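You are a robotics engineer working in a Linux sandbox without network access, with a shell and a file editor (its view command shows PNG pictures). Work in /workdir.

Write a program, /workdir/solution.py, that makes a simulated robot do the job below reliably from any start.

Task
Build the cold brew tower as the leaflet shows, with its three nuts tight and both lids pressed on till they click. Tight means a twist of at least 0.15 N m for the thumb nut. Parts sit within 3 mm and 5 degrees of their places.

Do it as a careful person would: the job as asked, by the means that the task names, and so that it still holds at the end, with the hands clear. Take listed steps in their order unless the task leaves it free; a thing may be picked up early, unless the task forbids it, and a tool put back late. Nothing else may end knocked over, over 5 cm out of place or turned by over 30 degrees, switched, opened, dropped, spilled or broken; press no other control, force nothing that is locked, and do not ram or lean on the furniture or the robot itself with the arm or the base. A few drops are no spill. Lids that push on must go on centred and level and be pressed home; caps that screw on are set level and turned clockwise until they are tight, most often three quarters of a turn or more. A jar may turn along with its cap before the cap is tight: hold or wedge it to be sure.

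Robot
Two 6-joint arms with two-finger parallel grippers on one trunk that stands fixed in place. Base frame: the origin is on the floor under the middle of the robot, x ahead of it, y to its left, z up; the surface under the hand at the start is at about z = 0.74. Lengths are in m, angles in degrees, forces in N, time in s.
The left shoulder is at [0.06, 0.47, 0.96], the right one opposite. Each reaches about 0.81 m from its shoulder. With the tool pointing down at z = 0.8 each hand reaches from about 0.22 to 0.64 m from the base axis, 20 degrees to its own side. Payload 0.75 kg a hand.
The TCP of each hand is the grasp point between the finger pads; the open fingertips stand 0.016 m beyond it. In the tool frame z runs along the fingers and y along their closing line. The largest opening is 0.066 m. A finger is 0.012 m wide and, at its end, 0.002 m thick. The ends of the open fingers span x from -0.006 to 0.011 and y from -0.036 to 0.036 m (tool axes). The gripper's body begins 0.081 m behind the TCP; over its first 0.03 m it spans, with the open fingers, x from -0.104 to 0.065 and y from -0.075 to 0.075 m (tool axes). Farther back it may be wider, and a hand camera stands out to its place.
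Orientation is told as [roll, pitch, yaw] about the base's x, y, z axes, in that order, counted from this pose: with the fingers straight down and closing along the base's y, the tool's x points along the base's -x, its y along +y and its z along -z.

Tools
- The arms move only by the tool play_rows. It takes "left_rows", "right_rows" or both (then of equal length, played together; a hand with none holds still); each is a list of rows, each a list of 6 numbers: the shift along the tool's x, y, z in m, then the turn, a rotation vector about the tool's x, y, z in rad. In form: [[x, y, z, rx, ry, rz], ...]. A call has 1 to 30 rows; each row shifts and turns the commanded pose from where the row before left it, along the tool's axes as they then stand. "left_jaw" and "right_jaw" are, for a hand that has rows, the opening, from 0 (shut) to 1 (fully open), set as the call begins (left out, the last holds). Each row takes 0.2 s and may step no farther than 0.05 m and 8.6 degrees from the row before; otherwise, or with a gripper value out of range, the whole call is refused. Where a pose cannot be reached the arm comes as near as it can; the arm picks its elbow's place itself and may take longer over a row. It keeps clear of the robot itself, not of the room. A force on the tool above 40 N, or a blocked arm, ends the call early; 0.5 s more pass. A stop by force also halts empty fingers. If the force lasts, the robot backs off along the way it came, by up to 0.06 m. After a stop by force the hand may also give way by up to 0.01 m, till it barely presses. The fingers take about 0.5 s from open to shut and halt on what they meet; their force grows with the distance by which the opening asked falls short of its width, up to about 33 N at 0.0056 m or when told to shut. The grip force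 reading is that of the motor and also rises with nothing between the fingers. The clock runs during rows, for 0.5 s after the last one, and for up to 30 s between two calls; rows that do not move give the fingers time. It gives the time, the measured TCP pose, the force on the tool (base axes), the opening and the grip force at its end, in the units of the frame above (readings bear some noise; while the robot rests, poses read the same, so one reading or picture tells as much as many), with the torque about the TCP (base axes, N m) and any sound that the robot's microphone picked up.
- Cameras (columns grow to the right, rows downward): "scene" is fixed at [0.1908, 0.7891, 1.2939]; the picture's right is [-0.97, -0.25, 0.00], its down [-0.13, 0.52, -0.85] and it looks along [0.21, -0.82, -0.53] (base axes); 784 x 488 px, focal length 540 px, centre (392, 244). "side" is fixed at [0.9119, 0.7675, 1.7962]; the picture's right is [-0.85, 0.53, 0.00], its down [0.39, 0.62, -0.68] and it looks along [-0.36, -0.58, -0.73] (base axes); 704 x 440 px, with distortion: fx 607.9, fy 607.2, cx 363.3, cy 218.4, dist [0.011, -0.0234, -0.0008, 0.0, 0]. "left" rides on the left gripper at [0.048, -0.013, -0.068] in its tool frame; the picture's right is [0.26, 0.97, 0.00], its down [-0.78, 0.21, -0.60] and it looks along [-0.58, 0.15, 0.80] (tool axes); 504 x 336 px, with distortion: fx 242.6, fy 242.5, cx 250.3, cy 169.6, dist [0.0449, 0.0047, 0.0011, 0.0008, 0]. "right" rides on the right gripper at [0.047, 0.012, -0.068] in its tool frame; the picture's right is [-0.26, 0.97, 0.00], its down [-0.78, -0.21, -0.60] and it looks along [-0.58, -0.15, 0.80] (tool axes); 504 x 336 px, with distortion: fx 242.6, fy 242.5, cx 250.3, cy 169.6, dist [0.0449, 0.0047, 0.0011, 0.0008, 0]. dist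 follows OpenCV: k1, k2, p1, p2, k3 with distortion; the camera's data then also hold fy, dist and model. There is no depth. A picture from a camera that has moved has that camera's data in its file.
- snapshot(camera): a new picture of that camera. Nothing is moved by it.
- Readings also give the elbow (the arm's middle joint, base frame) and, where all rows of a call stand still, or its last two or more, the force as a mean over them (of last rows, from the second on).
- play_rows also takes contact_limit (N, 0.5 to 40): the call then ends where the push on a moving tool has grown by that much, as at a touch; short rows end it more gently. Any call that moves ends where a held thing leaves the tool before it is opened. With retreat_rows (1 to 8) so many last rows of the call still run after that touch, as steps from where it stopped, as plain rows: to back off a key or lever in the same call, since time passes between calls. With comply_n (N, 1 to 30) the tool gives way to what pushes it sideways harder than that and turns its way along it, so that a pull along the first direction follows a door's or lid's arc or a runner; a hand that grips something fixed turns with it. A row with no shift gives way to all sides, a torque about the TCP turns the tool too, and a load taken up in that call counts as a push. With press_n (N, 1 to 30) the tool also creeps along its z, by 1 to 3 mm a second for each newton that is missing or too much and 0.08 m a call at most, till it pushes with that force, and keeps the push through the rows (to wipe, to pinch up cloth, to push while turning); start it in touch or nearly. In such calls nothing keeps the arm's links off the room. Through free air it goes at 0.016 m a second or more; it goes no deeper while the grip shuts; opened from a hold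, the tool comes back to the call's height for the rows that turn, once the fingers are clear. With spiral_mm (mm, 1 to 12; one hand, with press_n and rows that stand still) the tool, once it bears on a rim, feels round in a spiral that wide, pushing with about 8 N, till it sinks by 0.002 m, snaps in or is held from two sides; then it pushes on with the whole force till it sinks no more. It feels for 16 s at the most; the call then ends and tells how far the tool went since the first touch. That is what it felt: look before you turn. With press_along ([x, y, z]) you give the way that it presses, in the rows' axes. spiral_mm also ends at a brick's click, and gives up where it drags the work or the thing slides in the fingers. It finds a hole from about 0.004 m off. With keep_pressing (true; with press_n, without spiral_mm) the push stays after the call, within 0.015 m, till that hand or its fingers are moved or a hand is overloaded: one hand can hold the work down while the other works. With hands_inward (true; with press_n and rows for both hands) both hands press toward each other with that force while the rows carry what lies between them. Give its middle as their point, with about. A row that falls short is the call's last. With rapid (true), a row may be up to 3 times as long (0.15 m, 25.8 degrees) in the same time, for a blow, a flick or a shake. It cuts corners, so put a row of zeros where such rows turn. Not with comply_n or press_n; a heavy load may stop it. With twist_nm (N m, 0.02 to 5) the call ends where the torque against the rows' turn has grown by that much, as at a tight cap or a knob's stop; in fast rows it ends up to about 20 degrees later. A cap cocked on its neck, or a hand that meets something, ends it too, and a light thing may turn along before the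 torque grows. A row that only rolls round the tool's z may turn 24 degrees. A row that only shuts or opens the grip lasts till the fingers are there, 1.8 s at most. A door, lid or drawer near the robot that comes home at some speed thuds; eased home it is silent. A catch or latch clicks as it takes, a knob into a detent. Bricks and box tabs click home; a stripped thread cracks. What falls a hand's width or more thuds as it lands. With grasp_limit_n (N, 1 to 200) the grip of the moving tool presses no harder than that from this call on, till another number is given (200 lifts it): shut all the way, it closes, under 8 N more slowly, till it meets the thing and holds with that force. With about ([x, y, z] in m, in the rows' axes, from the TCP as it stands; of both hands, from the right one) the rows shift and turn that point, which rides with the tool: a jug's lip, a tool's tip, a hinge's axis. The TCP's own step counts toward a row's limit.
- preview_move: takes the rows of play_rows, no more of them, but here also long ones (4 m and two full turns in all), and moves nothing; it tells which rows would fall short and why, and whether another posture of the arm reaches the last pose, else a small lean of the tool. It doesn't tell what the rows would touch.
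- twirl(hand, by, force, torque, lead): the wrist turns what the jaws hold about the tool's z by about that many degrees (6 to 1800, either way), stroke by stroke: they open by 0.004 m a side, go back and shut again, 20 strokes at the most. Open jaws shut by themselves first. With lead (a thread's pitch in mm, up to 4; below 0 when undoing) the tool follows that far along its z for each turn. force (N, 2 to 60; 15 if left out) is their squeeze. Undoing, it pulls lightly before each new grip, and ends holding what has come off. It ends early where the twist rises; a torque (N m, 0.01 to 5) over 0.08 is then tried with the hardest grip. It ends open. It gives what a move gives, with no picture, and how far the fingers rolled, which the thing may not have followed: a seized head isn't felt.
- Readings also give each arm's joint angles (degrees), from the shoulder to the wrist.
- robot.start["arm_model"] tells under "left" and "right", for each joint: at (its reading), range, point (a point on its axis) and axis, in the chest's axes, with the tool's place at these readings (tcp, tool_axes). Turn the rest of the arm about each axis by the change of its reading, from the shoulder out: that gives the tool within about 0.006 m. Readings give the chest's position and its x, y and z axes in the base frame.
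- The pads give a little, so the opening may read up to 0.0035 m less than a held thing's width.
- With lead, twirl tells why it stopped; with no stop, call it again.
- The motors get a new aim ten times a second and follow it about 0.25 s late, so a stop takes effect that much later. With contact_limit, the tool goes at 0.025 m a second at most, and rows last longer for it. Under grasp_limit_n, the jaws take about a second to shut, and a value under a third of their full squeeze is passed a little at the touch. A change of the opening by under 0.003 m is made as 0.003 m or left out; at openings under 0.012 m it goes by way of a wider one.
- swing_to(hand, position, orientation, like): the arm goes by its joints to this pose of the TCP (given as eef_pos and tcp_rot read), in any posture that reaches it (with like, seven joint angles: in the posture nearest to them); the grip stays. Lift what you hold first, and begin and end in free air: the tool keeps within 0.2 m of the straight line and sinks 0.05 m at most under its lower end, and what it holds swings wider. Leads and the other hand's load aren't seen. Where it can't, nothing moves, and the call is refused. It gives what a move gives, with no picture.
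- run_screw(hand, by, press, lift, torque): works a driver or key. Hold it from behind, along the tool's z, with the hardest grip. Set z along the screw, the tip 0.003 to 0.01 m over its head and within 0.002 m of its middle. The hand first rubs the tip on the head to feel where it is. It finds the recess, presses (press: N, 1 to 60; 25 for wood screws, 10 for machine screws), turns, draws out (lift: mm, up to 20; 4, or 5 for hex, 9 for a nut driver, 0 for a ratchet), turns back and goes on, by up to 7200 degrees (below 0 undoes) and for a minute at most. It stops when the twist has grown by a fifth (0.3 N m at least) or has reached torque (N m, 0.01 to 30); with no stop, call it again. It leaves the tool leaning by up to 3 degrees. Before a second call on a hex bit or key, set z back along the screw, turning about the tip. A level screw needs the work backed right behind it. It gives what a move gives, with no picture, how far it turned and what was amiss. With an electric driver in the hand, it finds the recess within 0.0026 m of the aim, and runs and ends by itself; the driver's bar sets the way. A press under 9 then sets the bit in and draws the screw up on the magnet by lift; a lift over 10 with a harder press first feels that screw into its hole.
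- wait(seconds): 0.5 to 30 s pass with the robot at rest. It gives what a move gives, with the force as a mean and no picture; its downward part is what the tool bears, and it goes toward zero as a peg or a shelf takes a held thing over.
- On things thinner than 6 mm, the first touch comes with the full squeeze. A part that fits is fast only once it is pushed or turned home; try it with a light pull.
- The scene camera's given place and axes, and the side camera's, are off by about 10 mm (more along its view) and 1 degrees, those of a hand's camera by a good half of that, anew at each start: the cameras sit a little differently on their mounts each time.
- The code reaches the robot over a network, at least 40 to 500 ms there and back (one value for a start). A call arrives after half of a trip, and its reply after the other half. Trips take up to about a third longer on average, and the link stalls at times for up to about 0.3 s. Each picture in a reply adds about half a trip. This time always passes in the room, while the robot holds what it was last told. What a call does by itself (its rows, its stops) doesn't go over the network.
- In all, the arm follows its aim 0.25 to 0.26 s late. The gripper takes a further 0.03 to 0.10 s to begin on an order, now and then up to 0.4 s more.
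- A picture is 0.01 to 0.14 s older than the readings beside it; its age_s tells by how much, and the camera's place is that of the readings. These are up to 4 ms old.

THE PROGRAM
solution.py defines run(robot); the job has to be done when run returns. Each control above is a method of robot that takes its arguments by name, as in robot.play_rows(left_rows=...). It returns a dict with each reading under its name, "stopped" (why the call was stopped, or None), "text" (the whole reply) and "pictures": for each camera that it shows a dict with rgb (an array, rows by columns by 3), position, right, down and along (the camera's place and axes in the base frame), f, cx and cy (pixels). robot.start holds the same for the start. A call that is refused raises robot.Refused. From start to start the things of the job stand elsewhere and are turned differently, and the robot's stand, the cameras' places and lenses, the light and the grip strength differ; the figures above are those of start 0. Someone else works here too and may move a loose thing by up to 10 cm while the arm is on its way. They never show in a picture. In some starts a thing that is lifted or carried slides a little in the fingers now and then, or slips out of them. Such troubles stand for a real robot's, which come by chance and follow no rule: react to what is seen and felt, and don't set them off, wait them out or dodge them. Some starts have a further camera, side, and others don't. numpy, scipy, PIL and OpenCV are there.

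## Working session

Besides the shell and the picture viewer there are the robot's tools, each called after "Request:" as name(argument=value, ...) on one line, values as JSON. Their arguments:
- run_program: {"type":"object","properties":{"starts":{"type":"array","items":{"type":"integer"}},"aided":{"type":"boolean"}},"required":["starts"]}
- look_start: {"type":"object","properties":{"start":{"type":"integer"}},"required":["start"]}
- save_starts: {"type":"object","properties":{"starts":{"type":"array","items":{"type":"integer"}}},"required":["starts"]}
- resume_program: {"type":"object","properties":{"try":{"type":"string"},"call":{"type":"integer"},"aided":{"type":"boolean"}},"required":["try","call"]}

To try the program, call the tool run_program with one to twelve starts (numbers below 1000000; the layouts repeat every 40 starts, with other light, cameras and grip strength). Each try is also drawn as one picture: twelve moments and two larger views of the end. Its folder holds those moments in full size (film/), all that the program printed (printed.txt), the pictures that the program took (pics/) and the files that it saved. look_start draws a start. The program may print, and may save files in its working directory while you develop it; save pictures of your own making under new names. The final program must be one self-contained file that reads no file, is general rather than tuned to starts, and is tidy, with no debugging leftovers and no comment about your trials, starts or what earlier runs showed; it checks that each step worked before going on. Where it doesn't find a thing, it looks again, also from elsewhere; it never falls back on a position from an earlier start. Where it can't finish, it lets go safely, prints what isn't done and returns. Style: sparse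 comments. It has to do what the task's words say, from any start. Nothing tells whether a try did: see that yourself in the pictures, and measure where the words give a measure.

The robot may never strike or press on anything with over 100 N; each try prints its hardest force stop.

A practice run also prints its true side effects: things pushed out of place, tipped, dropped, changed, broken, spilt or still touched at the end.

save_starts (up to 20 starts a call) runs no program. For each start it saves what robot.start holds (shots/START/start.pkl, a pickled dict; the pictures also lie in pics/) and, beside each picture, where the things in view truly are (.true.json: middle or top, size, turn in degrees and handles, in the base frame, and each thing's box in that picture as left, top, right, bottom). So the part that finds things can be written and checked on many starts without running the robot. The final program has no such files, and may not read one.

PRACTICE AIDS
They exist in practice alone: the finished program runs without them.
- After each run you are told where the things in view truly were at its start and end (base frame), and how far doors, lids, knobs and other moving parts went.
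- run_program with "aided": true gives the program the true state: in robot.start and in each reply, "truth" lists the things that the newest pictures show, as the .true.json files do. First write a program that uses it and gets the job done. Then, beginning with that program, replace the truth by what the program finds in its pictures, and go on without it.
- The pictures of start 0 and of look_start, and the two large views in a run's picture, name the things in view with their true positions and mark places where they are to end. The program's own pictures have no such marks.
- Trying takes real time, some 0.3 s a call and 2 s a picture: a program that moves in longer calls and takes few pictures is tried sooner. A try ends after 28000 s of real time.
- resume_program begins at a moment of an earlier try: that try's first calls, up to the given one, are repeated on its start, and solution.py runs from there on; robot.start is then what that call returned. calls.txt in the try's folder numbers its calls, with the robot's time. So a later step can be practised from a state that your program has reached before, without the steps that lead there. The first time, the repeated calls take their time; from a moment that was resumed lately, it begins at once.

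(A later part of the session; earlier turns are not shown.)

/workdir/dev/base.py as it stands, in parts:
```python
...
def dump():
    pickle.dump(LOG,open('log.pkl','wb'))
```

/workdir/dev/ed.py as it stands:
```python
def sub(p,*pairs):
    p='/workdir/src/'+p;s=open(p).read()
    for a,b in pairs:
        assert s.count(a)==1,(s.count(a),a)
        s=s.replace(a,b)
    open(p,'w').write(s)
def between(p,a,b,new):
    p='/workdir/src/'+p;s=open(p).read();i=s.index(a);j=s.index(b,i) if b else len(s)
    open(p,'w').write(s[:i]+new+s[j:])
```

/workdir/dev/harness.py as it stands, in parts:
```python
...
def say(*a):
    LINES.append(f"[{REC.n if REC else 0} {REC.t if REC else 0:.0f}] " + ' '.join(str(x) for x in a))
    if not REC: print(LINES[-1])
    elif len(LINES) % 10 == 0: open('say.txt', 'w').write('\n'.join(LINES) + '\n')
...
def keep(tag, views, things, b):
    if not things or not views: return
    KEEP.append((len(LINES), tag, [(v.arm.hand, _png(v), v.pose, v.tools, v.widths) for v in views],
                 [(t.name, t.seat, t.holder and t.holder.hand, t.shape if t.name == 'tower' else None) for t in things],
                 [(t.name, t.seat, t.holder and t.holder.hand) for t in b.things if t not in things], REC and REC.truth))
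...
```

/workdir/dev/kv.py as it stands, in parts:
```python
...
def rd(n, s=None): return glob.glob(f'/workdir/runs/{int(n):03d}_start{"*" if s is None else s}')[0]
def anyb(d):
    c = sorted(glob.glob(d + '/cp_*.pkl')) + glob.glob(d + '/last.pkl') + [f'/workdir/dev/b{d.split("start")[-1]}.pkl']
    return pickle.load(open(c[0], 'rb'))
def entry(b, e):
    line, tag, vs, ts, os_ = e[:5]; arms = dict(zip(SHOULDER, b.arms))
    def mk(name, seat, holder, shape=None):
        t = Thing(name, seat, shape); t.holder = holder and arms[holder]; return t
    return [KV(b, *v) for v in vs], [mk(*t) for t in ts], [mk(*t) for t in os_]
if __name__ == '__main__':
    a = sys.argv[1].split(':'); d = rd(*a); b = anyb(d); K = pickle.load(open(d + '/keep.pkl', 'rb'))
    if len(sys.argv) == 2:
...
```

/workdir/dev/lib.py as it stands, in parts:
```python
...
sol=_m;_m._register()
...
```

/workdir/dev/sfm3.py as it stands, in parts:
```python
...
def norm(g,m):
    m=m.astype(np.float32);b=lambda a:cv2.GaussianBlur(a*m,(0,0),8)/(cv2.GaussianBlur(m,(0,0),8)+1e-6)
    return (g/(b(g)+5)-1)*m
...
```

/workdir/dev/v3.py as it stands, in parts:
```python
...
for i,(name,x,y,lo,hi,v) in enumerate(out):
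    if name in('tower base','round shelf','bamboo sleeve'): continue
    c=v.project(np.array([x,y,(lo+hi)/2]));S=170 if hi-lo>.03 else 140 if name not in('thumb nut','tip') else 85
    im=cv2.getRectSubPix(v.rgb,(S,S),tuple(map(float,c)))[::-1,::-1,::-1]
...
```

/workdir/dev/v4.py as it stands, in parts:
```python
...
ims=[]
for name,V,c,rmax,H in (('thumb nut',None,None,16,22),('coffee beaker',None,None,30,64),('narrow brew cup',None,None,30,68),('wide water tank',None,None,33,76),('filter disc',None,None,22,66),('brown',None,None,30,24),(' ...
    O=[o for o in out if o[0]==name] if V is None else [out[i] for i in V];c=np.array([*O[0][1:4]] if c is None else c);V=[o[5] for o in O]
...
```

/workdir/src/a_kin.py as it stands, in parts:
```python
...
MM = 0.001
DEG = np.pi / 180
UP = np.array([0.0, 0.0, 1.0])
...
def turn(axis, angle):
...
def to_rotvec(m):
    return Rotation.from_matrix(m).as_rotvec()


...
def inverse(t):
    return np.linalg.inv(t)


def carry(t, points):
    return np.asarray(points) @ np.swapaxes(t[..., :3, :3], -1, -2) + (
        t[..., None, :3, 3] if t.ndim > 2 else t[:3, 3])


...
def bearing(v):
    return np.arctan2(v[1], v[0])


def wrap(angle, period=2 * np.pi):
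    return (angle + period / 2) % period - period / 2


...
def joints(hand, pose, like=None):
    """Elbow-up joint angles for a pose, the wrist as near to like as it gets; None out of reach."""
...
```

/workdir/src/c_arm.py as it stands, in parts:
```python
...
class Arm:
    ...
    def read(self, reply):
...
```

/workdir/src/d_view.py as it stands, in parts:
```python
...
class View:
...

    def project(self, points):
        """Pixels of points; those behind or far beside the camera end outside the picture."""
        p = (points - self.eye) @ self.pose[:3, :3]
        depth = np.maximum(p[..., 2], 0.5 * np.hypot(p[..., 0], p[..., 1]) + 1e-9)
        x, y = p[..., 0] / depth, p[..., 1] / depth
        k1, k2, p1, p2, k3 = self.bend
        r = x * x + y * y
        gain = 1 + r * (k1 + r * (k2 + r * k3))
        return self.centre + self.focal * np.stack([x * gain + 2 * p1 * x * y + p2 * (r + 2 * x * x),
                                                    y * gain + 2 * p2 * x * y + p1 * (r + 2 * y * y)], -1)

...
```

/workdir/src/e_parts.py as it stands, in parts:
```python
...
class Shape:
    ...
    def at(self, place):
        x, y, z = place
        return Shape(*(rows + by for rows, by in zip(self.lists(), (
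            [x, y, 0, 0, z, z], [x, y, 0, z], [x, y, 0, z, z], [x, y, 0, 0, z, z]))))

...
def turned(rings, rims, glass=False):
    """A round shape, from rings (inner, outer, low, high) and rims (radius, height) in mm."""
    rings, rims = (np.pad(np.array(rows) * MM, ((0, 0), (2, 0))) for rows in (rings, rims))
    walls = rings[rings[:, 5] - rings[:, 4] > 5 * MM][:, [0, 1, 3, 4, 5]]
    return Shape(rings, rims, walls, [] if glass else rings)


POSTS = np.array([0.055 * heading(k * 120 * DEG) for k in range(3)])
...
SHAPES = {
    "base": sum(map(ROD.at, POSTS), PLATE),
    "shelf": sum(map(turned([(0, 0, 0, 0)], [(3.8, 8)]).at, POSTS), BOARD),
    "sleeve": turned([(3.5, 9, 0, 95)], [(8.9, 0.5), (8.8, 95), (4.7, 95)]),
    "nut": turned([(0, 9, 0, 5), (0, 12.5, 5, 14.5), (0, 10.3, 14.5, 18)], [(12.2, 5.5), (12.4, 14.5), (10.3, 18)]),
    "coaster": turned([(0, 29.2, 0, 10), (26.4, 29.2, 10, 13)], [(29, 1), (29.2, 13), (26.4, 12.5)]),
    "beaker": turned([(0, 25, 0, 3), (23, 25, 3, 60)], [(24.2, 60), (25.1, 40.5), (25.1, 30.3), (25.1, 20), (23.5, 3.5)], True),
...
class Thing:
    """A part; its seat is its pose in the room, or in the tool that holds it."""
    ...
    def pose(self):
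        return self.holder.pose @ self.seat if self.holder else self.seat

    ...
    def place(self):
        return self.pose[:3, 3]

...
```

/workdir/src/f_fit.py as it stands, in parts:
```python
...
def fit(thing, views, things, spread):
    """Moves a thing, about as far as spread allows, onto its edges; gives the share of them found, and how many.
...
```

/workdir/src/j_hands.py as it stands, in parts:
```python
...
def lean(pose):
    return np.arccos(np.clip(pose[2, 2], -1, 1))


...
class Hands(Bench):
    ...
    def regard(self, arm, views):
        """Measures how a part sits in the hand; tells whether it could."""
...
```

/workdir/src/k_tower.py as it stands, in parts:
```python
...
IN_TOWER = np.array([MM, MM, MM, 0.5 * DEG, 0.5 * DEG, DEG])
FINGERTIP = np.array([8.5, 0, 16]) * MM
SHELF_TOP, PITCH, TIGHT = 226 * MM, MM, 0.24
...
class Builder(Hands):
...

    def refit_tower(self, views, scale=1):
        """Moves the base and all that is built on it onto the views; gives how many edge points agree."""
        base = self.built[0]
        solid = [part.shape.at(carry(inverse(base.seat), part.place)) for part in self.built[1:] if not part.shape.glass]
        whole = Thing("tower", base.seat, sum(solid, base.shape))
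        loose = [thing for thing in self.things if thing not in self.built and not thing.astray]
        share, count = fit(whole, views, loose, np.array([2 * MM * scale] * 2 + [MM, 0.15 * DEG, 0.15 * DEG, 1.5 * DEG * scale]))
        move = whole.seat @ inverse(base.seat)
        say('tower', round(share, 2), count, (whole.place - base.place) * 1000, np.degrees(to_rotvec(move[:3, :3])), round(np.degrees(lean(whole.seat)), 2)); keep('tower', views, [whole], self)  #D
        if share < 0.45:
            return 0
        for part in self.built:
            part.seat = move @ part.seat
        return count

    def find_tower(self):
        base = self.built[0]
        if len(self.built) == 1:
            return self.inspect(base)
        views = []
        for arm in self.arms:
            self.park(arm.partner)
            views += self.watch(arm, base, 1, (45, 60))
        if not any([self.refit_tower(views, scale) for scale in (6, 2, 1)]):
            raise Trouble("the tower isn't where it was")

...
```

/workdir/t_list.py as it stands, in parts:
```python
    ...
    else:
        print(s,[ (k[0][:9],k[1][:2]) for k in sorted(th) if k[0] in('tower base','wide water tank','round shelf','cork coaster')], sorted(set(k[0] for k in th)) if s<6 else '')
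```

View /workdir/pics/m.png

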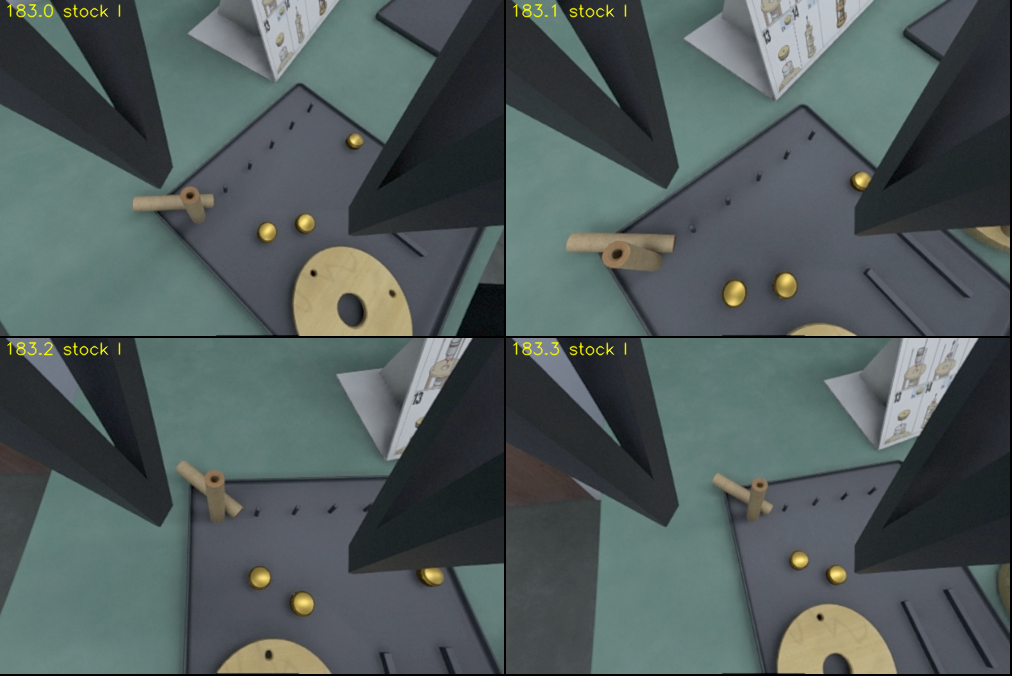

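```bash
cd /workdir; for n in coaster beaker "brown lid" sleeve shelf cup filter nut; do echo -n "$n: "; grep -h "plan $n" runs/021_start*/say.txt | sed "s/.*plan $n \(.\)[a-z]* \([0-9.-]*\) (\([-0-9.]*\), \([0-9]*\).*/\1\2@\4/" | grep -v None | tr '\n' ' '; echo; done; grep -h "bring\| off " runs/021_start*/say.txt | awk '{ if($3=="bring") print $4; else print $NF}' | sort -n | head -20 | tr '\n' ' '; awk '/===== brown/{f=1} f' runs/021_start8/say.txt | grep -v tower | cut -c1-170 | head -64
```

```text
coaster: r0.57@55 r0.57@55 r0.57@55 r0.57@55 l0.02@59 l0.04@59 l0.01@62 l0.15@35 r0.57@55 r0.57@55 r0.56@55 r0.57@55 l0.11@60 
beaker: r1.28@75 r1.2@60 r1.26@75 r1.2@60 
brown lid: r0.58@10 r0.56@10 r0.6@13 r0.56@11 r0.13@35 l0.59@12 
sleeve: l1.18@55 l1.19@35 l1.11@55 l1.14@45 l1.21@35 l1.21@35 l1.18@35 l1.2@45 l1.25@35 l1.25@35 l1.24@35 l1.12@35 l1.12@35 l1.11@35 l1.2@35 l1.23@35 l1.23@35 
shelf: l1.28@50 l1.28@50 l1.34@20 l1.27@50 l1.33@20 
cup: r1.35@80 r1.32@80 r1.33@80 
filter: r1.21@30 r1.21@30 r1.18@70 
nut: l0.98@20 l0.81@20 l1.17@0 
in') 0.04 0.22 0.24 0.25 0.32 0.36 0.39 0.4 0.43 0.45 0.46 0.47 0.48 0.48 0.5 0.5 0.5 0.5 0.55 [244 582] ===== brown lid
[250 599] inspect brown lid 1.19 [-0.07 -0.08  0.26] [ 399.3  -194.84  746.18]
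[250 599] plan brown lid right 0.13 (0.0, 35, array([ 49.,  51.,  74., -22.,  84., 147.]))
[250 599] relay brown lid 0.5949503934937928 [0.49 0.05 0.74]
[256 642] last look 0.64 98 0.81 [ 0.85  0.1  -0.03]
[261 650] grip 50.2 [1.76 0.82 0.33]
[263 653] in hand 1 0.68 165 pad [ 0.72  0.67 -0.55] foot [ 0.97  0.32 -0.58] [-0.06 -1.49  0.12] 50.2
[266 664] in hand 1 0.62 151 pad [ 0.09 -0.25 -0.36] foot [ 0.22 -0.52 -0.38] [ 0.05 -1.02 -0.06] 50.2
[271 674] set down brown lid [484.75  50.55 740.46]
[278 697] inspect brown lid 1.12 [-2.9   1.03  1.16] [481.85  51.59 741.62]
[278 697] plan brown lid left 0.59 (-0.0155, 12, array([-41.,  60.,  49., -13.,  72.,  91.]))
[284 716] last look 0.97 150 1.13 [-0.32 -0.49 -1.34]
[290 725] grip 19.4 [-0.85 -0.38 -0.91]
[292 728] in hand 1 0.91 130 pad [-0.14  2.24 -0.83] foot [-0.2   2.51 -0.78] [-0.06 -0.44  0.45] 19.4
[292 728] bring 0.5 [[-55.0, 21.0, 70.0, -0.0, 77.0, 2.0], [-55.0, 30.0, 89.0, -0.0, 49.0, 2.0]]
[296 738] in hand 1 0.84 121 pad [ 0.04 -0.    0.13] foot [ 0.17 -0.02  0.  ] [ 0.4   0.07 -0.08] 19.4
[303 758] in hand 1 0.67 193 pad [ 0.19 -0.14  0.51] foot [ 0.35 -0.37  0.37] [ 0.44  0.72 -0.11] 19.4
[313 786] in hand 1 0.67 217 pad [-0.3   0.03 -0.32] foot [-0.39  0.81 -0.24] [-0.12 -2.37  0.03] 19.4
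[313 786] mate 0.37 227 [-1.49  2.28 -0.26]
[313 786] off [-1.12 -1.19 16.48] 1.9 0.5
[317 793] probed [ 0.13 -0.14 13.79] [0.84 0.44 0.06] [-0.1 -0.6  1.6]
[319 793] in hand 1 0.66 165 pad [ 0.02  0.03 -0.2 ] foot [ 0.02 -0.15 -0.2 ] [-0.03  0.56  0.01] 19.4
[319 793] in? [0.85 0.13 0.55]
[320 796] lower -2 [ 1.19 -0.74 -0.22] [ 1.2 -1.3  3.4]
[321 798] ODD play_rows {'heard': 'snap'}
[329 814] CHECK brown lid 0.82 200 [ 0.28 -1.79  0.14] [ 0.76 -0.62]
[329 814] press left 0.87 11
[337 837] force 3 [ 0.08 -0.51  2.86] [-0.2 -0.6  2.1] 
[338 838] force 6 [-0.37 -0.08  0.3 ] [-0.6  0.6  5.7] 
[339 840] force 9 [-0.04  0.01  0.1 ] [ 0.  -0.5 11. ] 
[340 841] force 12 [0.1  0.01 0.  ] [ 0.5 -0.5 15.5] 
[341 843] force 15 [ 0.43 -0.04 -0.16] [ 1.3 -0.9 18.9] 
[342 844] force 18 [ 0.53 -0.15 -0.18] [ 1.  -1.1 23.1] 
[343 846] force 21 [ 0.41  0.14 -0.27] [ 0.3  0.8 25.3] 
[344 847] force 24 [ 0.29  0.17 -0.29] [ 0.4 -1.7 29.6] 
[345 849] force 27 [ 0.47  0.05 -0.39] [ 1.5 -0.8 35.6] 
[353 869] CHECK brown lid 0.84 191 [ 0.6  -1.62 -0.04] [-0.31  0.15]
[353 869] TROUBLE Trouble("the brown lid doesn't snap on")
[361 897] press left 0.86 11
[367 917] force 3 [-0.03 -0.49  2.29] [-0.4 -0.5  2.2] 
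[368 918] force 6 [-0.17  0.15  0.19] [ 1.5 -0.1  5.4] 
[369 920] force 9 [-0.06 -0.11 -0.02] [ 1.2 -2.  11.7] 
[370 922] force 12 [-0.05 -0.02 -0.02] [ 0.2 -1.5 14.8] 
[371 923] force 15 [ 0.06  0.12 -0.1 ] [-0.2 -2.6 18.1] 
[372 924] force 18 [ 0.15  0.13 -0.2 ] [ 1.8 -2.5 22.7] 
[373 926] force 21 [-0.05  0.46 -0.2 ] [-0.1  0.3 24. ] 
[374 928] force 24 [-0.13  0.55 -0.2 ] [ 0.1  0.9 28.7] 
[375 929] force 27 [ 0.03  0.43 -0.32] [ 1.  -1.2 35.1] 
[383 950] CHECK brown lid 0.82 207 [-0.61 -0.95  0.98] [ 1.07 -1.3 ]
[383 950] TROUBLE Trouble("the brown lid doesn't snap on")
[393 983] press left 0.94 11
[399 1004] force 3 [-0.08  0.26  0.96] [-0.7  0.7  1.7] 
[400 1005] force 6 [ 0.01  0.16 -0.36] [ 0.9 -2.   6.9] 
[401 1007] force 9 [ 0.19 -0.08 -0.57] [ 1.7 -2.8 11. ] 
[402 1008] force 12 [ 0.08  0.13 -0.58] [-0.7 -0.3 13.9] 
[403 1010] force 15 [ 0.33  0.26 -0.65] [ 0.8 -2.  18.9] 
[404 1011] force 18 [ 0.23  0.36 -0.62] [ 0.4 -1.5 21.6] 
[405 1012] force 21 [ 0.26  0.56 -0.72] [-0.9  0.4 24.9] 
[406 1014] force 24 [ 0.13  0.59 -0.75] [-0.5 -0.2 29. ] 
[407 1016] force 27 [ 0.25  0.54 -0.85] [ 2.3 -1.8 34.4] 
[415 1036] CHECK brown lid 0.83 203 [-0.1  -1.28 -0.02] [ 0.82 -0.58]
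[415 1036] TROUBLE Trouble("the brown lid doesn't snap on")
[424 1067] press left 0.88 11
[432 1090] force 3 [0.65 0.   2.05] [0.  0.3 1.9] 
```

```bash
cd /workdir/dev; cat ed.py; cat > e1.py <<'E'
from ed import *
sub('d_view.py', '''    def project(self, points):''', '''    def move(self, by):
        """Corrects where the camera and its hand are thought to have been."""
        self.pose, self.tools = by @ self.pose, {**self.tools, self.arm.hand: by @ self.tools[self.arm.hand]}
        self.eye = self.pose[:3, 3]

    def project(self, points):''')
sub('e_parts.py', '''turned([(0, 29.2, 0, 10), (26.4, 29.2, 10, 13)], [(29, 1), (29.2, 13), (26.4, 12.5)])''',
 '''turned([(0, 29, 0, 9.5), (26, 29, 9.5, 13)], [(28.9, 0.5), (28.9, 13), (26, 13), (25.8, 9.7)])''')
between('k_tower.py', '    def refit_tower(', '    def find_tower(', '''    def refit_tower(self, views, scale=1):
        """Moves all that is built onto the views, and then each view onto it; tells whether they show it."""
        base = self.built[0]
        solid = [part.shape.at(carry(inverse(base.seat), part.place)) for part in self.built[1:] if not part.shape.glass]
        whole = Thing("tower", base.seat, sum(solid, base.shape))
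        loose = [thing for thing in self.things if thing not in self.built and not thing.astray]
        fit(whole, views, loose, np.array([2 * MM * scale] * 2 + [MM, 0.15 * DEG, 0.15 * DEG, 1.5 * DEG * scale]))
        seat, moves, found, sought = whole.seat, {}, 0, 0
        for view in views:
            share, count = fit(whole, [view], loose, PER_VIEW)
            found, sought = found + count, sought + count / max(share, 0.01)
            if share > 0.55:
                moves[view] = seat @ inverse(whole.seat)
            whole.seat = seat
        move = seat @ inverse(base.seat)
        say('tower', round(found / (sought + 1), 2), found, (whole.place - base.place) * 1000, np.degrees(to_rotvec(move[:3, :3])), round(np.degrees(lean(seat)), 2), [(v.arm.hand[0], round(norm(carry(m, base.place + 0.15 * UP) - base.place - 0.15 * UP) * 1000, 1)) for v, m in moves.items()]); keep('tower', views, [whole], self)  #D
        if found < 0.55 * sought + 5:
            return False
        for view, by in moves.items():
            view.move(by)
        for part in self.built:
            part.seat = move @ part.seat
        return True

''')
sub('k_tower.py', 'FINGERTIP = ', 'PER_VIEW = np.repeat([1.5 * MM, 0.3 * DEG], 3)\nFINGERTIP = ')
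E
python3 e1.py; cat > ga.py <<'E'
from kv import *
import copy
TN={'sleeve':'bamboo sleeve','shelf':'round shelf','coaster':'cork coaster','beaker':'coffee beaker','cup':'narrow brew cup','filter':'filter disc','nut':'thumb nut'}
def setup(b,e):
    V,T,O=entry(b,e); load,mate=T
    for o in T+O: o.shape=SHAPES[o.name]
    b.things=T+O; base=[t for t in b.things if t.name=='base'][0]
    b.built=[base]+sorted([t for t in b.things if t is not base and not t.holder and norm(t.place[:2]-base.place[:2])<.07],key=lambda t:t.place[2])
    arm=load.holder; arm.load=load; arm.reading=joints(arm.hand,V[-1].tools[arm.hand])-arm.offset
    return V,load,mate,base,arm
def err(load,base,truth):
    if load.name not in TN: return None
    c=carry(load.pose,load.shape.height/2*UP); tb=[t for t in truth if t['name']=='tower base'][0]
    t=min((t for t in truth if t['name']==TN[load.name]),key=lambda t:norm(np.array(t['centre'])-c),default=None)
    if t is None or norm(np.array(t['centre'])-c)>.02: return None
    tr=np.array(t['centre'])-[*tb['centre'][:2],.74]
    est=carry(inverse(base.seat),c); yaw=np.radians(tb['yaw'])-np.radians(30); yaw=bearing(base.seat[:,0])+wrap(yaw-bearing(base.seat[:,0]),60*DEG)
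    return (turn(2,yaw)@est-tr)*1000
def tips(step_place):
    posts=[p for p in POSTS if norm((p-step_place)[:2])<.02] or POSTS
    sh=[turned([(0,3,190,235)],[(2.3,235)]).at(p) for p in posts]; return sum(sh[1:],sh[0])
def variant(b,e,own,local,rot=1.0,tr=1.5):
    V,load,mate,base,arm=setup(b,e)
    b.regard(arm,V[-1:]); tool=V[-1].tools[arm.hand]
    ok=b.refit_tower(V)
    if local and mate is base and load.name!='coaster':
        t=Thing('tips',base.seat,tips(carry(inverse(base.seat),load.place))); fit(t,V,b.things,np.array([MM,MM,MM,0,0,0])*.7); base.seat=t.seat
    V[-1].tools={**V[-1].tools,arm.hand:tool}
    sh,c=fit(load,V if own else V[:-1],b.things,np.repeat([tr*MM,rot*DEG],3))
    return err(load,base,e[5])
sol.say=lambda *a:None; sol.keep=lambda *a:None
if __name__=='__main__':
  R={}
  for s in (4,12,10,8,0,2,6,9):
    d=rd(21,s); b=anyb(d); K=pickle.load(open(d+'/keep.pkl','rb'))
    for i,e in enumerate(K):
        if e[1]!='gauge': continue
        V,load,mate,base,arm=setup(b,e); o=err(load,base,e[5])
        if o is None: continue
        R.setdefault(load.name,[]).append((s,[o,variant(b,e,0,0),variant(b,e,0,1),variant(b,e,1,0),variant(b,e,1,1)]))
  pickle.dump(R,open('ga.pkl','wb'))
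  for n,r in R.items():
    E=np.array([x[1] for x in r]); print(n,len(E))
    for k,l in enumerate(('old','watch','watch+tip','own','own+tip')): print('   ',l,'xy rms',np.sqrt((E[:,k,:2]**2).sum(1).mean()).round(2),'max',norm(E[:,k,:2]).max().round(1),'z mean',E[:,k,2].mean().round(2),'sd',E[:,k,2].std().round(2))
E
time python3 ga.py
```

```text
def sub(p,*pairs):
    p='/workdir/src/'+p;s=open(p).read()
    for a,b in pairs:
        assert s.count(a)==1,(s.count(a),a)
        s=s.replace(a,b)
    open(p,'w').write(s)
def between(p,a,b,new):
    p='/workdir/src/'+p;s=open(p).read();i=s.index(a);j=s.index(b,i) if b else len(s)
    open(p,'w').write(s[:i]+new+s[j:])
coaster 10
    old xy rms 2.25 max 5.3 z mean -1.04 sd 1.18
    watch xy rms 2.44 max 3.6 z mean 0.41 sd 0.94
    watch+tip xy rms 2.44 max 3.6 z mean 0.41 sd 0.94
    own xy rms 2.68 max 5.8 z mean -1.68 sd 1.15
    own+tip xy rms 2.68 max 5.8 z mean -1.68 sd 1.15
beaker 4
    old xy rms 1.24 max 1.8 z mean -0.36 sd 1.07
    watch xy rms 1.29 max 1.5 z mean 1.03 sd 0.77
    watch+tip xy rms 1.29 max 1.5 z mean 1.03 sd 0.77
    own xy rms 1.34 max 1.7 z mean -0.57 sd 1.13
    own+tip xy rms 1.34 max 1.7 z mean -0.57 sd 1.13
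sleeve 41
    old xy rms 1.44 max 3.1 z mean 0.08 sd 1.24
    watch xy rms 1.42 max 3.4 z mean -0.35 sd 0.81
    watch+tip xy rms 1.42 max 3.4 z mean -0.35 sd 0.81
    own xy rms 1.45 max 3.0 z mean 0.29 sd 1.48
    own+tip xy rms 1.45 max 3.0 z mean 0.29 sd 1.48
shelf 15
    old xy rms 1.56 max 2.6 z mean -0.02 sd 0.98
    watch xy rms 1.66 max 2.7 z mean 0.57 sd 2.21
    watch+tip xy rms 1.66 max 2.7 z mean 0.57 sd 2.21
    own xy rms 1.51 max 2.6 z mean 1.14 sd 3.07
    own+tip xy rms 1.51 max 2.6 z mean 1.14 sd 3.07
cup 7
    old xy rms 3.07 max 4.0 z mean 0.34 sd 1.43
    watch xy rms 2.09 max 3.5 z mean 0.53 sd 0.46
    watch+tip xy rms 2.09 max 3.5 z mean 0.53 sd 0.46
    own xy rms 3.32 max 3.9 z mean 0.49 sd 1.54
    own+tip xy rms 3.32 max 3.9 z mean 0.49 sd 1.54
filter 5
    old xy rms 2.57 max 4.2 z mean -0.32 sd 0.57
    watch xy rms 1.99 max 2.6 z mean -0.3 sd 0.58
    watch+tip xy rms 1.99 max 2.6 z mean -0.3 sd 0.58
    own xy rms 2.62 max 2.9 z mean -0.26 sd 0.22
    own+tip xy rms 2.62 max 2.9 z mean -0.26 sd 0.22Traceback (most recent call last):
  File "/workdir/dev/e1.py", line 2, in <module>
    sub('d_view.py', '''    def project(self, points):''', '''    def move(self, by):
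    ~~~^^^^^^^^^^^^^^^^^^^^^^^^^^^^^^^^^^^^^^^^^^^^^^^^^^^^^^^^^^^^^^^^^^^^^^^^^^^^^^
            """Corrects where the camera and its hand are thought to have been."""
            ^^^^^^^^^^^^^^^^^^^^^^^^^^^^^^^^^^^^^^^^^^^^^^^^^^^^^^^^^^^^^^^^^^^^^^
    ...<2 lines>...
    
    
        def project(self, points):''')
        ^^^^^^^^^^^^^^^^^^^^^^^^^^^^^^
  File "/workdir/dev/ed.py", line 3, in sub
    for a,b in pairs:
        ^^^
ValueError: too many values to unpack (expected 2)

real	1m58.836s
user	3m50.065s
sys	0m0.934s
```

```bash
cd /workdir/dev; cat > ed.py <<'E'
def sub(p,*pairs):
    if isinstance(pairs[0],str): pairs=list(zip(pairs[::2],pairs[1::2]))
    p='/workdir/src/'+p;s=open(p).read()
    for a,b in pairs:
        assert s.count(a)==1,(s.count(a),a)
        s=s.replace(a,b)
    open(p,'w').write(s)
def between(p,a,b,new):
    p='/workdir/src/'+p;s=open(p).read();i=s.index(a);j=s.index(b,i) if b else len(s)
    open(p,'w').write(s[:i]+new+s[j:])
E
python3 e1.py; export OMP_NUM_THREADS=1 OPENBLAS_NUM_THREADS=1; time python3 ga.py
```

```text
coaster 10
    old xy rms 2.25 max 5.3 z mean -1.04 sd 1.18
    watch xy rms 2.46 max 3.4 z mean 0.25 sd 0.54
    watch+tip xy rms 2.46 max 3.4 z mean 0.25 sd 0.54
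    own xy rms 3.3 max 6.5 z mean -0.82 sd 1.26
    own+tip xy rms 3.3 max 6.5 z mean -0.82 sd 1.26
beaker 4
    old xy rms 1.24 max 1.8 z mean -0.36 sd 1.07
    watch xy rms 1.05 max 1.3 z mean 0.65 sd 0.9
    watch+tip xy rms 1.05 max 1.3 z mean 0.65 sd 0.9
    own xy rms 1.68 max 2.6 z mean -0.18 sd 1.1
    own+tip xy rms 1.68 max 2.6 z mean -0.18 sd 1.1
sleeve 41
    old xy rms 1.44 max 3.1 z mean 0.08 sd 1.24
    watch xy rms 1.37 max 3.1 z mean -0.27 sd 1.13
    watch+tip xy rms 1.37 max 3.1 z mean -0.27 sd 1.13
    own xy rms 1.31 max 2.9 z mean 0.01 sd 0.99
    own+tip xy rms 1.31 max 2.9 z mean 0.01 sd 0.99
shelf 15
    old xy rms 1.56 max 2.6 z mean -0.02 sd 0.98
    watch xy rms 1.35 max 2.7 z mean 0.6 sd 2.15
    watch+tip xy rms 1.35 max 2.7 z mean 0.6 sd 2.15
    own xy rms 1.28 max 2.7 z mean 1.01 sd 3.05
    own+tip xy rms 1.28 max 2.7 z mean 1.01 sd 3.05
cup 7
    old xy rms 3.07 max 4.0 z mean 0.34 sd 1.43
    watch xy rms 2.35 max 3.8 z mean 0.71 sd 0.51
    watch+tip xy rms 2.35 max 3.8 z mean 0.71 sd 0.51
    own xy rms 2.89 max 4.3 z mean 0.06 sd 1.71
    own+tip xy rms 2.89 max 4.3 z mean 0.06 sd 1.71
filter 5
    old xy rms 2.57 max 4.2 z mean -0.32 sd 0.57
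    watch xy rms 2.36 max 3.2 z mean -0.2 sd 0.85
    watch+tip xy rms 2.36 max 3.2 z mean -0.2 sd 0.85
    own xy rms 2.48 max 3.5 z mean -0.37 sd 0.77
    own+tip xy rms 2.48 max 3.5 z mean -0.37 sd 0.77
real	3m10.341s
user	3m9.311s
sys	0m0.899s
```

```bash
cd /workdir/dev; cat > gb.py <<'E'
from ga import *
import re
def variant(b,e,own,local,rot=1.0,tr=1.5):
    V,load,mate,base,arm=setup(b,e)
    post=min(POSTS,key=lambda p:norm((carry(base.seat,p)-load.place)[:2])) if load.name!='shelf' else np.zeros(3)
    rel=lambda: load.place-carry(base.seat,post+.235*UP)
    old=rel()
    b.regard(arm,V[-1:]); tool=V[-1].tools[arm.hand]
    ok=b.refit_tower(V); n=0
    if local:
        t=Thing('tips',base.seat,tips(post)); _,n=fit(t,V,set(b.things)-{base},np.array([MM,MM,MM,0,0,0])*.7); base.seat=t.seat
    V[-1].tools={**V[-1].tools,arm.hand:tool}
    sh,c=fit(load,V if own else V[:-1],b.things,np.repeat([tr*MM,rot*DEG],3))
    return (rel()-old)*1000,n
for s,name in ((4,'nut'),(12,'nut'),(12,'sleeve'),(10,'sleeve')):
    d=rd(21,s); b=anyb(d); K=pickle.load(open(d+'/keep.pkl','rb')); L=open(d+'/say.txt').read().split('\n')
    for i,e in enumerate(K):
        if e[1]!='gauge' or e[3][0][0]!=name: continue
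        l=next((x for x in L[e[0]:e[0]+3] if 'probed' in x),None)
        if not l: continue
        a=[np.array(x.split(),float) for x in re.findall(r'\[([^\]]*)\]',l)[1:3]]
        land=(a[0][:2]+a[1][:2])/2; isin=a[1][2]<2.2
        out=f'{s} {name} {"IN " if isin else "out"} old {land.round(1)} {norm(land):.1f}'
        for own,local in ((0,0),(0,1),(1,1)):
            c,n=variant(b,e,own,local); out+=f' | {(land+c[:2]).round(1)} {norm(land+c[:2]):.1f} z{c[2]:.1f} n{n}'
        print(out)
E
time python3 gb.py
```

```text
4 nut out old [ 0.  -0.3] 0.3 | [1.6 0.2] 1.6 z-0.8 n0 | [1.8 0.1] 1.8 z-0.4 n30 | [ 0.3 -0.4] 0.5 z0.7 n30
4 nut out old [-0.3  0.3] 0.5 | [1.  0.8] 1.3 z-0.9 n0 | [1.3 0.7] 1.5 z-0.4 n31 | [0.1 0. ] 0.1 z0.9 n31
4 nut out old [0.8 0.4] 0.9 | [1.7 0.6] 1.8 z-0.5 n0 | [2.  0.8] 2.1 z-0.0 n33 | [ 1.8 -0.4] 1.8 z1.0 n33
4 nut out old [0.3 0.2] 0.4 | [2.3 0.2] 2.3 z-0.6 n0 | [2.6 0.4] 2.6 z-0.1 n38 | [2.1 0.2] 2.1 z0.2 n38
4 nut out old [-0.  -0.4] 0.4 | [ 1.  -0.1] 1.0 z-0.6 n0 | [1.3 0.4] 1.4 z-0.1 n33 | [ 0.7 -0.3] 0.7 z0.5 n33
4 nut out old [ 0.3 -0.1] 0.3 | [0.8 0.3] 0.8 z-0.9 n0 | [1.1 0.9] 1.4 z-0.6 n39 | [0.8 0.1] 0.8 z0.5 n39
4 nut out old [ 0.1 -0.4] 0.4 | [ 1.4 -0.5] 1.5 z-0.6 n0 | [ 1.9 -0.5] 1.9 z-0.7 n32 | [ 1.9 -1.2] 2.2 z0.4 n32
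4 nut out old [ 0.8 -1.3] 1.6 | [ 1.5 -0.8] 1.7 z-0.6 n0 | [ 1.8 -0.8] 2.0 z-0.0 n35 | [ 1.4 -1.5] 2.1 z1.3 n35
4 nut out old [ 0.5 -0.3] 0.6 | [ 1.9 -0.3] 1.9 z-0.6 n0 | [ 2.2 -0.1] 2.2 z-0.1 n31 | [ 1.7 -0.8] 1.9 z1.2 n31
4 nut out old [1.  0.3] 1.0 | [1.5 0.7] 1.7 z-0.7 n0 | [1.8 1.5] 2.4 z-0.3 n31 | [1.4 1.1] 1.8 z0.5 n31
4 nut out old [ 1.2 -0.9] 1.5 | [ 2.8 -1.1] 3.0 z-0.6 n0 | [ 3.  -0.8] 3.2 z-0.1 n33 | [ 2.4 -1.4] 2.8 z1.3 n33
4 nut IN  old [-0.3 -0.1] 0.3 | [1.3 0.6] 1.4 z-0.8 n0 | [1.6 0.3] 1.6 z-0.4 n39 | [ 1.9 -0. ] 1.9 z-0.4 n39
4 nut out old [ 0.1 -0.1] 0.1 | [ 0.4 -0.5] 0.6 z-0.4 n0 | [ 0.1 -0.3] 0.4 z-0.4 n29 | [-1.2 -0.5] 1.3 z1.9 n29
4 nut out old [0.2 0.3] 0.4 | [ 1.  -0.1] 1.0 z-0.1 n0 | [0.8 0.1] 0.8 z-0.0 n24 | [-0.7  0.3] 0.8 z2.2 n24
4 nut out old [ 0.5 -0.1] 0.5 | [ 1.3 -0.9] 1.5 z-0.1 n0 | [ 1.2 -0.5] 1.3 z0.0 n22 | [-0.7 -0.2] 0.8 z2.0 n22
4 nut out old [-0.6 -0.3] 0.7 | [ 0.4 -0.6] 0.8 z-0.1 n0 | [ 0.7 -0.9] 1.1 z0.1 n20 | [-0.9 -0.6] 1.1 z2.2 n20
4 nut out old [0.6 0.5] 0.8 | [1.9 0. ] 1.9 z-0.3 n0 | [ 2.1 -0.1] 2.1 z-0.7 n29 | [0.5 0.1] 0.5 z1.9 n29
4 nut out old [-0.  0.] 0.1 | [ 0.3 -0.7] 0.8 z0.0 n0 | [ 0.7 -0.9] 1.1 z0.5 n24 | [-0.8 -0.6] 1.0 z2.6 n24
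4 nut out old [0.2 0.2] 0.3 | [ 1.2 -0.5] 1.3 z-0.1 n0 | [ 1.  -0.2] 1.0 z-0.0 n26 | [-0.3  0.4] 0.5 z1.8 n26
4 nut IN  old [-1.2  0.9] 1.5 | [-0.6  0.1] 0.6 z-0.2 n0 | [-0.4 -0.1] 0.4 z-0.7 n24 | [-2.   0.1] 2.0 z1.5 n24
12 nut out old [-0.9 -0.4] 1.0 | [-1.1 -0.9] 1.4 z-0.7 n0 | [-1.2 -0.8] 1.4 z-0.9 n40 | [-0.9 -1.1] 1.5 z-0.6 n40
12 nut out old [ 0.7 -0.3] 0.7 | [0.2 0.1] 0.2 z-0.5 n0 | [0.1 0. ] 0.1 z-0.7 n35 | [ 0.1 -0.7] 0.7 z-0.0 n35
12 nut IN  old [ 0.9 -0.1] 0.9 | [0.1 0.1] 0.1 z-0.0 n0 | [-0.   0.1] 0.1 z-0.1 n34 | [ 0.3 -0.2] 0.4 z0.3 n34
12 sleeve IN  old [-0.2 -0.2] 0.2 | [-0.1 -0.3] 0.4 z1.0 n0 | [-0.1 -0.3] 0.3 z1.2 n75 | [-0.  -0.3] 0.3 z1.6 n75
12 sleeve IN  old [-0.  -0.4] 0.4 | [-0.  -0.3] 0.3 z-0.5 n0 | [ 0.  -0.3] 0.3 z-0.6 n72 | [ 0.1 -0.2] 0.2 z-0.4 n72
12 sleeve out old [ 0.7 -0.4] 0.8 | [ 2.  -1.4] 2.4 z0.2 n0 | [ 1.9 -1.3] 2.4 z0.2 n72 | [ 2.  -1.4] 2.4 z0.2 n72
12 sleeve out old [0.6 0. ] 0.6 | [0.7 0.1] 0.7 z0.4 n0 | [0.6 0.1] 0.7 z0.5 n71 | [0.6 0.2] 0.6 z0.3 n71
12 sleeve out old [-0.  -0.4] 0.4 | [-0.3 -1.7] 1.7 z0.3 n0 | [-0.3 -1.7] 1.7 z-0.2 n75 | [-0.3 -1.7] 1.7 z-0.3 n75
12 sleeve out old [-0.1 -1.4] 1.4 | [-0.  -1.4] 1.4 z0.3 n0 | [-0.  -1.4] 1.4 z0.3 n74 | [-0.  -1.1] 1.1 z0.2 n74
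12 sleeve out old [ 0.7 -0.4] 0.8 | [ 0.1 -2.3] 2.3 z0.6 n0 | [ 0.  -2.3] 2.3 z0.7 n68 | [ 0. -2.] 2.0 z0.6 n68
12 sleeve out old [0.2 0.2] 0.3 | [-0.1 -1.1] 1.1 z0.4 n0 | [-0.2 -1.1] 1.1 z0.5 n73 | [-0.2 -1.1] 1.1 z0.5 n73
12 sleeve IN  old [-0.1  0.2] 0.3 | [-0.8  0.9] 1.2 z-0.0 n0 | [-0.8  0.9] 1.2 z0.0 n75 | [-1.  1.] 1.4 z-0.1 n75
12 sleeve IN  old [ 0.  -0.2] 0.2 | [ 1.8 -2.9] 3.4 z0.7 n0 | [ 1.8 -3. ] 3.5 z0.6 n59 | [ 0.4 -0.6] 0.7 z0.1 n59
12 sleeve out old [0.2 0.2] 0.3 | [ 1.1 -0.6] 1.2 z-2.0 n0 | [ 1.1 -0.6] 1.3 z-2.0 n60 | [0.5 0. ] 0.5 z-1.3 n60
12 sleeve out old [ 0.  -0.2] 0.2 | [ 1.3 -1.3] 1.8 z-0.2 n0 | [ 1.3 -1.3] 1.8 z-0.2 n59 | [ 0.4 -0.4] 0.5 z0.7 n59
12 sleeve out old [-0.   0.6] 0.6 | [ 1.1 -0.1] 1.1 z-2.5 n0 | [ 1.2 -0. ] 1.2 z-2.7 n67 | [ 1.2 -0. ] 1.2 z-1.7 n67
12 sleeve out old [ 0.4 -0.8] 1.0 | [ 1.7 -1.9] 2.6 z-2.2 n0 | [ 1.7 -1.9] 2.5 z-2.1 n61 | [ 0.8 -1.1] 1.3 z-2.3 n61
12 sleeve out old [ 0.2 -0.4] 0.5 | [ 1.3 -1.4] 1.9 z0.4 n0 | [ 1.4 -1.4] 2.0 z-0.4 n65 | [ 0.7 -0.8] 1.1 z-0.4 n65
12 sleeve out old [-0.1  0.2] 0.2 | [ 1.2 -1.1] 1.6 z0.3 n0 | [ 1.2 -1. ] 1.6 z0.4 n60 | [ 0.3 -0.2] 0.3 z0.8 n60
12 sleeve out old [ 1.1 -0.6] 1.3 | [ 2.4 -1.8] 3.0 z0.2 n0 | [ 2.5 -1.8] 3.0 z0.2 n61 | [ 1.7 -1.1] 2.0 z0.5 n61
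12 sleeve out old [0.1 0.8] 0.8 | [ 1.2 -0.1] 1.2 z0.3 n0 | [ 1.2 -0.1] 1.2 z0.3 n62 | [0.4 0.6] 0.7 z0.7 n62
12 sleeve out old [ 0.4 -0.4] 0.5 | [ 1.7 -1.4] 2.1 z0.4 n0 | [ 1.7 -1.3] 2.1 z0.3 n62 | [ 1.2 -0.9] 1.5 z0.3 n62
12 sleeve out old [ 0.1 -1. ] 1.0 | [ 1.5 -2.1] 2.6 z0.3 n0 | [ 1.5 -2.1] 2.6 z0.2 n63 | [ 0.6 -1.2] 1.4 z0.3 n63
12 sleeve out old [-0.  -0.1] 0.1 | [ 1.4 -1.4] 1.9 z-1.2 n0 | [ 1.3 -1.3] 1.9 z-1.2 n60 | [ 0.2 -0.3] 0.3 z-1.4 n60
12 sleeve IN  old [-0.2  0.1] 0.2 | [-0.5  0.4] 0.7 z0.2 n0 | [-0.4  0.5] 0.6 z0.2 n59 | [-1.5  1.4] 2.1 z0.0 n59
12 sleeve out old [ 1.1 -0.5] 1.2 | [ 1.7 -1.6] 2.4 z0.4 n0 | [ 2.  -1.9] 2.7 z0.5 n66 | [ 2.  -1.9] 2.7 z0.3 n66
12 sleeve out old [ 0.8 -0.6] 1.0 | [ 0.6 -0.5] 0.8 z0.1 n0 | [ 2.  -1.7] 2.6 z0.5 n71 | [ 2.  -1.7] 2.6 z0.7 n71
12 sleeve out old [ 0.1 -0.8] 0.8 | [ 0.4 -1.6] 1.6 z0.1 n0 | [ 1.3 -2.3] 2.7 z0.4 n66 | [ 1.3 -2.5] 2.8 z0.5 n66
12 sleeve out old [ 0.2 -0.8] 0.8 | [ 1.3 -1.6] 2.0 z0.3 n0 | [ 1.6 -1.9] 2.5 z0.4 n71 | [ 1.7 -1.5] 2.3 z0.1 n71
12 sleeve out old [-0.4 -0.3] 0.5 | [ 0.4 -1.2] 1.3 z0.4 n0 | [ 1.  -1.8] 2.1 z-0.4 n69 | [ 1.1 -1.7] 2.0 z-0.4 n69
12 sleeve IN  old [-0.4  0.2] 0.4 | [-0.6  0.3] 0.7 z0.0 n0 | [ 0.8 -0.9] 1.3 z0.4 n69 | [ 0.8 -1.1] 1.3 z0.4 n69
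10 sleeve out old [-0.1 -0.4] 0.4 | [-0.1 -0.5] 0.6 z-2.7 n0 | [-0.1 -0.6] 0.6 z-2.6 n55 | [-0.  -0.5] 0.5 z0.1 n55
10 sleeve out old [0.2 0.2] 0.3 | [0.3 0.2] 0.4 z0.0 n0 | [0.4 0.2] 0.4 z0.1 n53 | [0.4 0.2] 0.4 z0.0 n53
10 sleeve IN  old [0.3 0. ] 0.3 | [0.4 0. ] 0.4 z-2.2 n0 | [ 0.3 -0. ] 0.3 z-2.2 n55 | [ 0.1 -0.1] 0.2 z-2.3 n55
10 sleeve IN  old [-0.1  0.7] 0.7 | [0.1 0.7] 0.7 z-2.7 n0 | [0.2 0.7] 0.7 z-2.7 n59 | [0.8 1.6] 1.8 z-0.2 n59
10 sleeve IN  old [0.1 0.2] 0.2 | [0.5 0. ] 0.5 z-1.9 n0 | [0.4 0. ] 0.4 z-1.6 n66 | [0.3 0.1] 0.3 z1.4 n66
10 sleeve IN  old [0.1 0.3] 0.3 | [ 0.1 -0. ] 0.1 z-1.9 n0 | [ 0.1 -0.1] 0.1 z-2.0 n55 | [0.1 0.2] 0.2 z0.2 n55
10 sleeve IN  old [-0.8  0.7] 1.1 | [-2.   0.9] 2.2 z0.6 n0 | [-1.8  1.2] 2.2 z0.4 n64 | [-1.8  1.4] 2.3 z-2.2 n64
real	1m39.705s
user	3m9.645s
sys	0m0.663s
```

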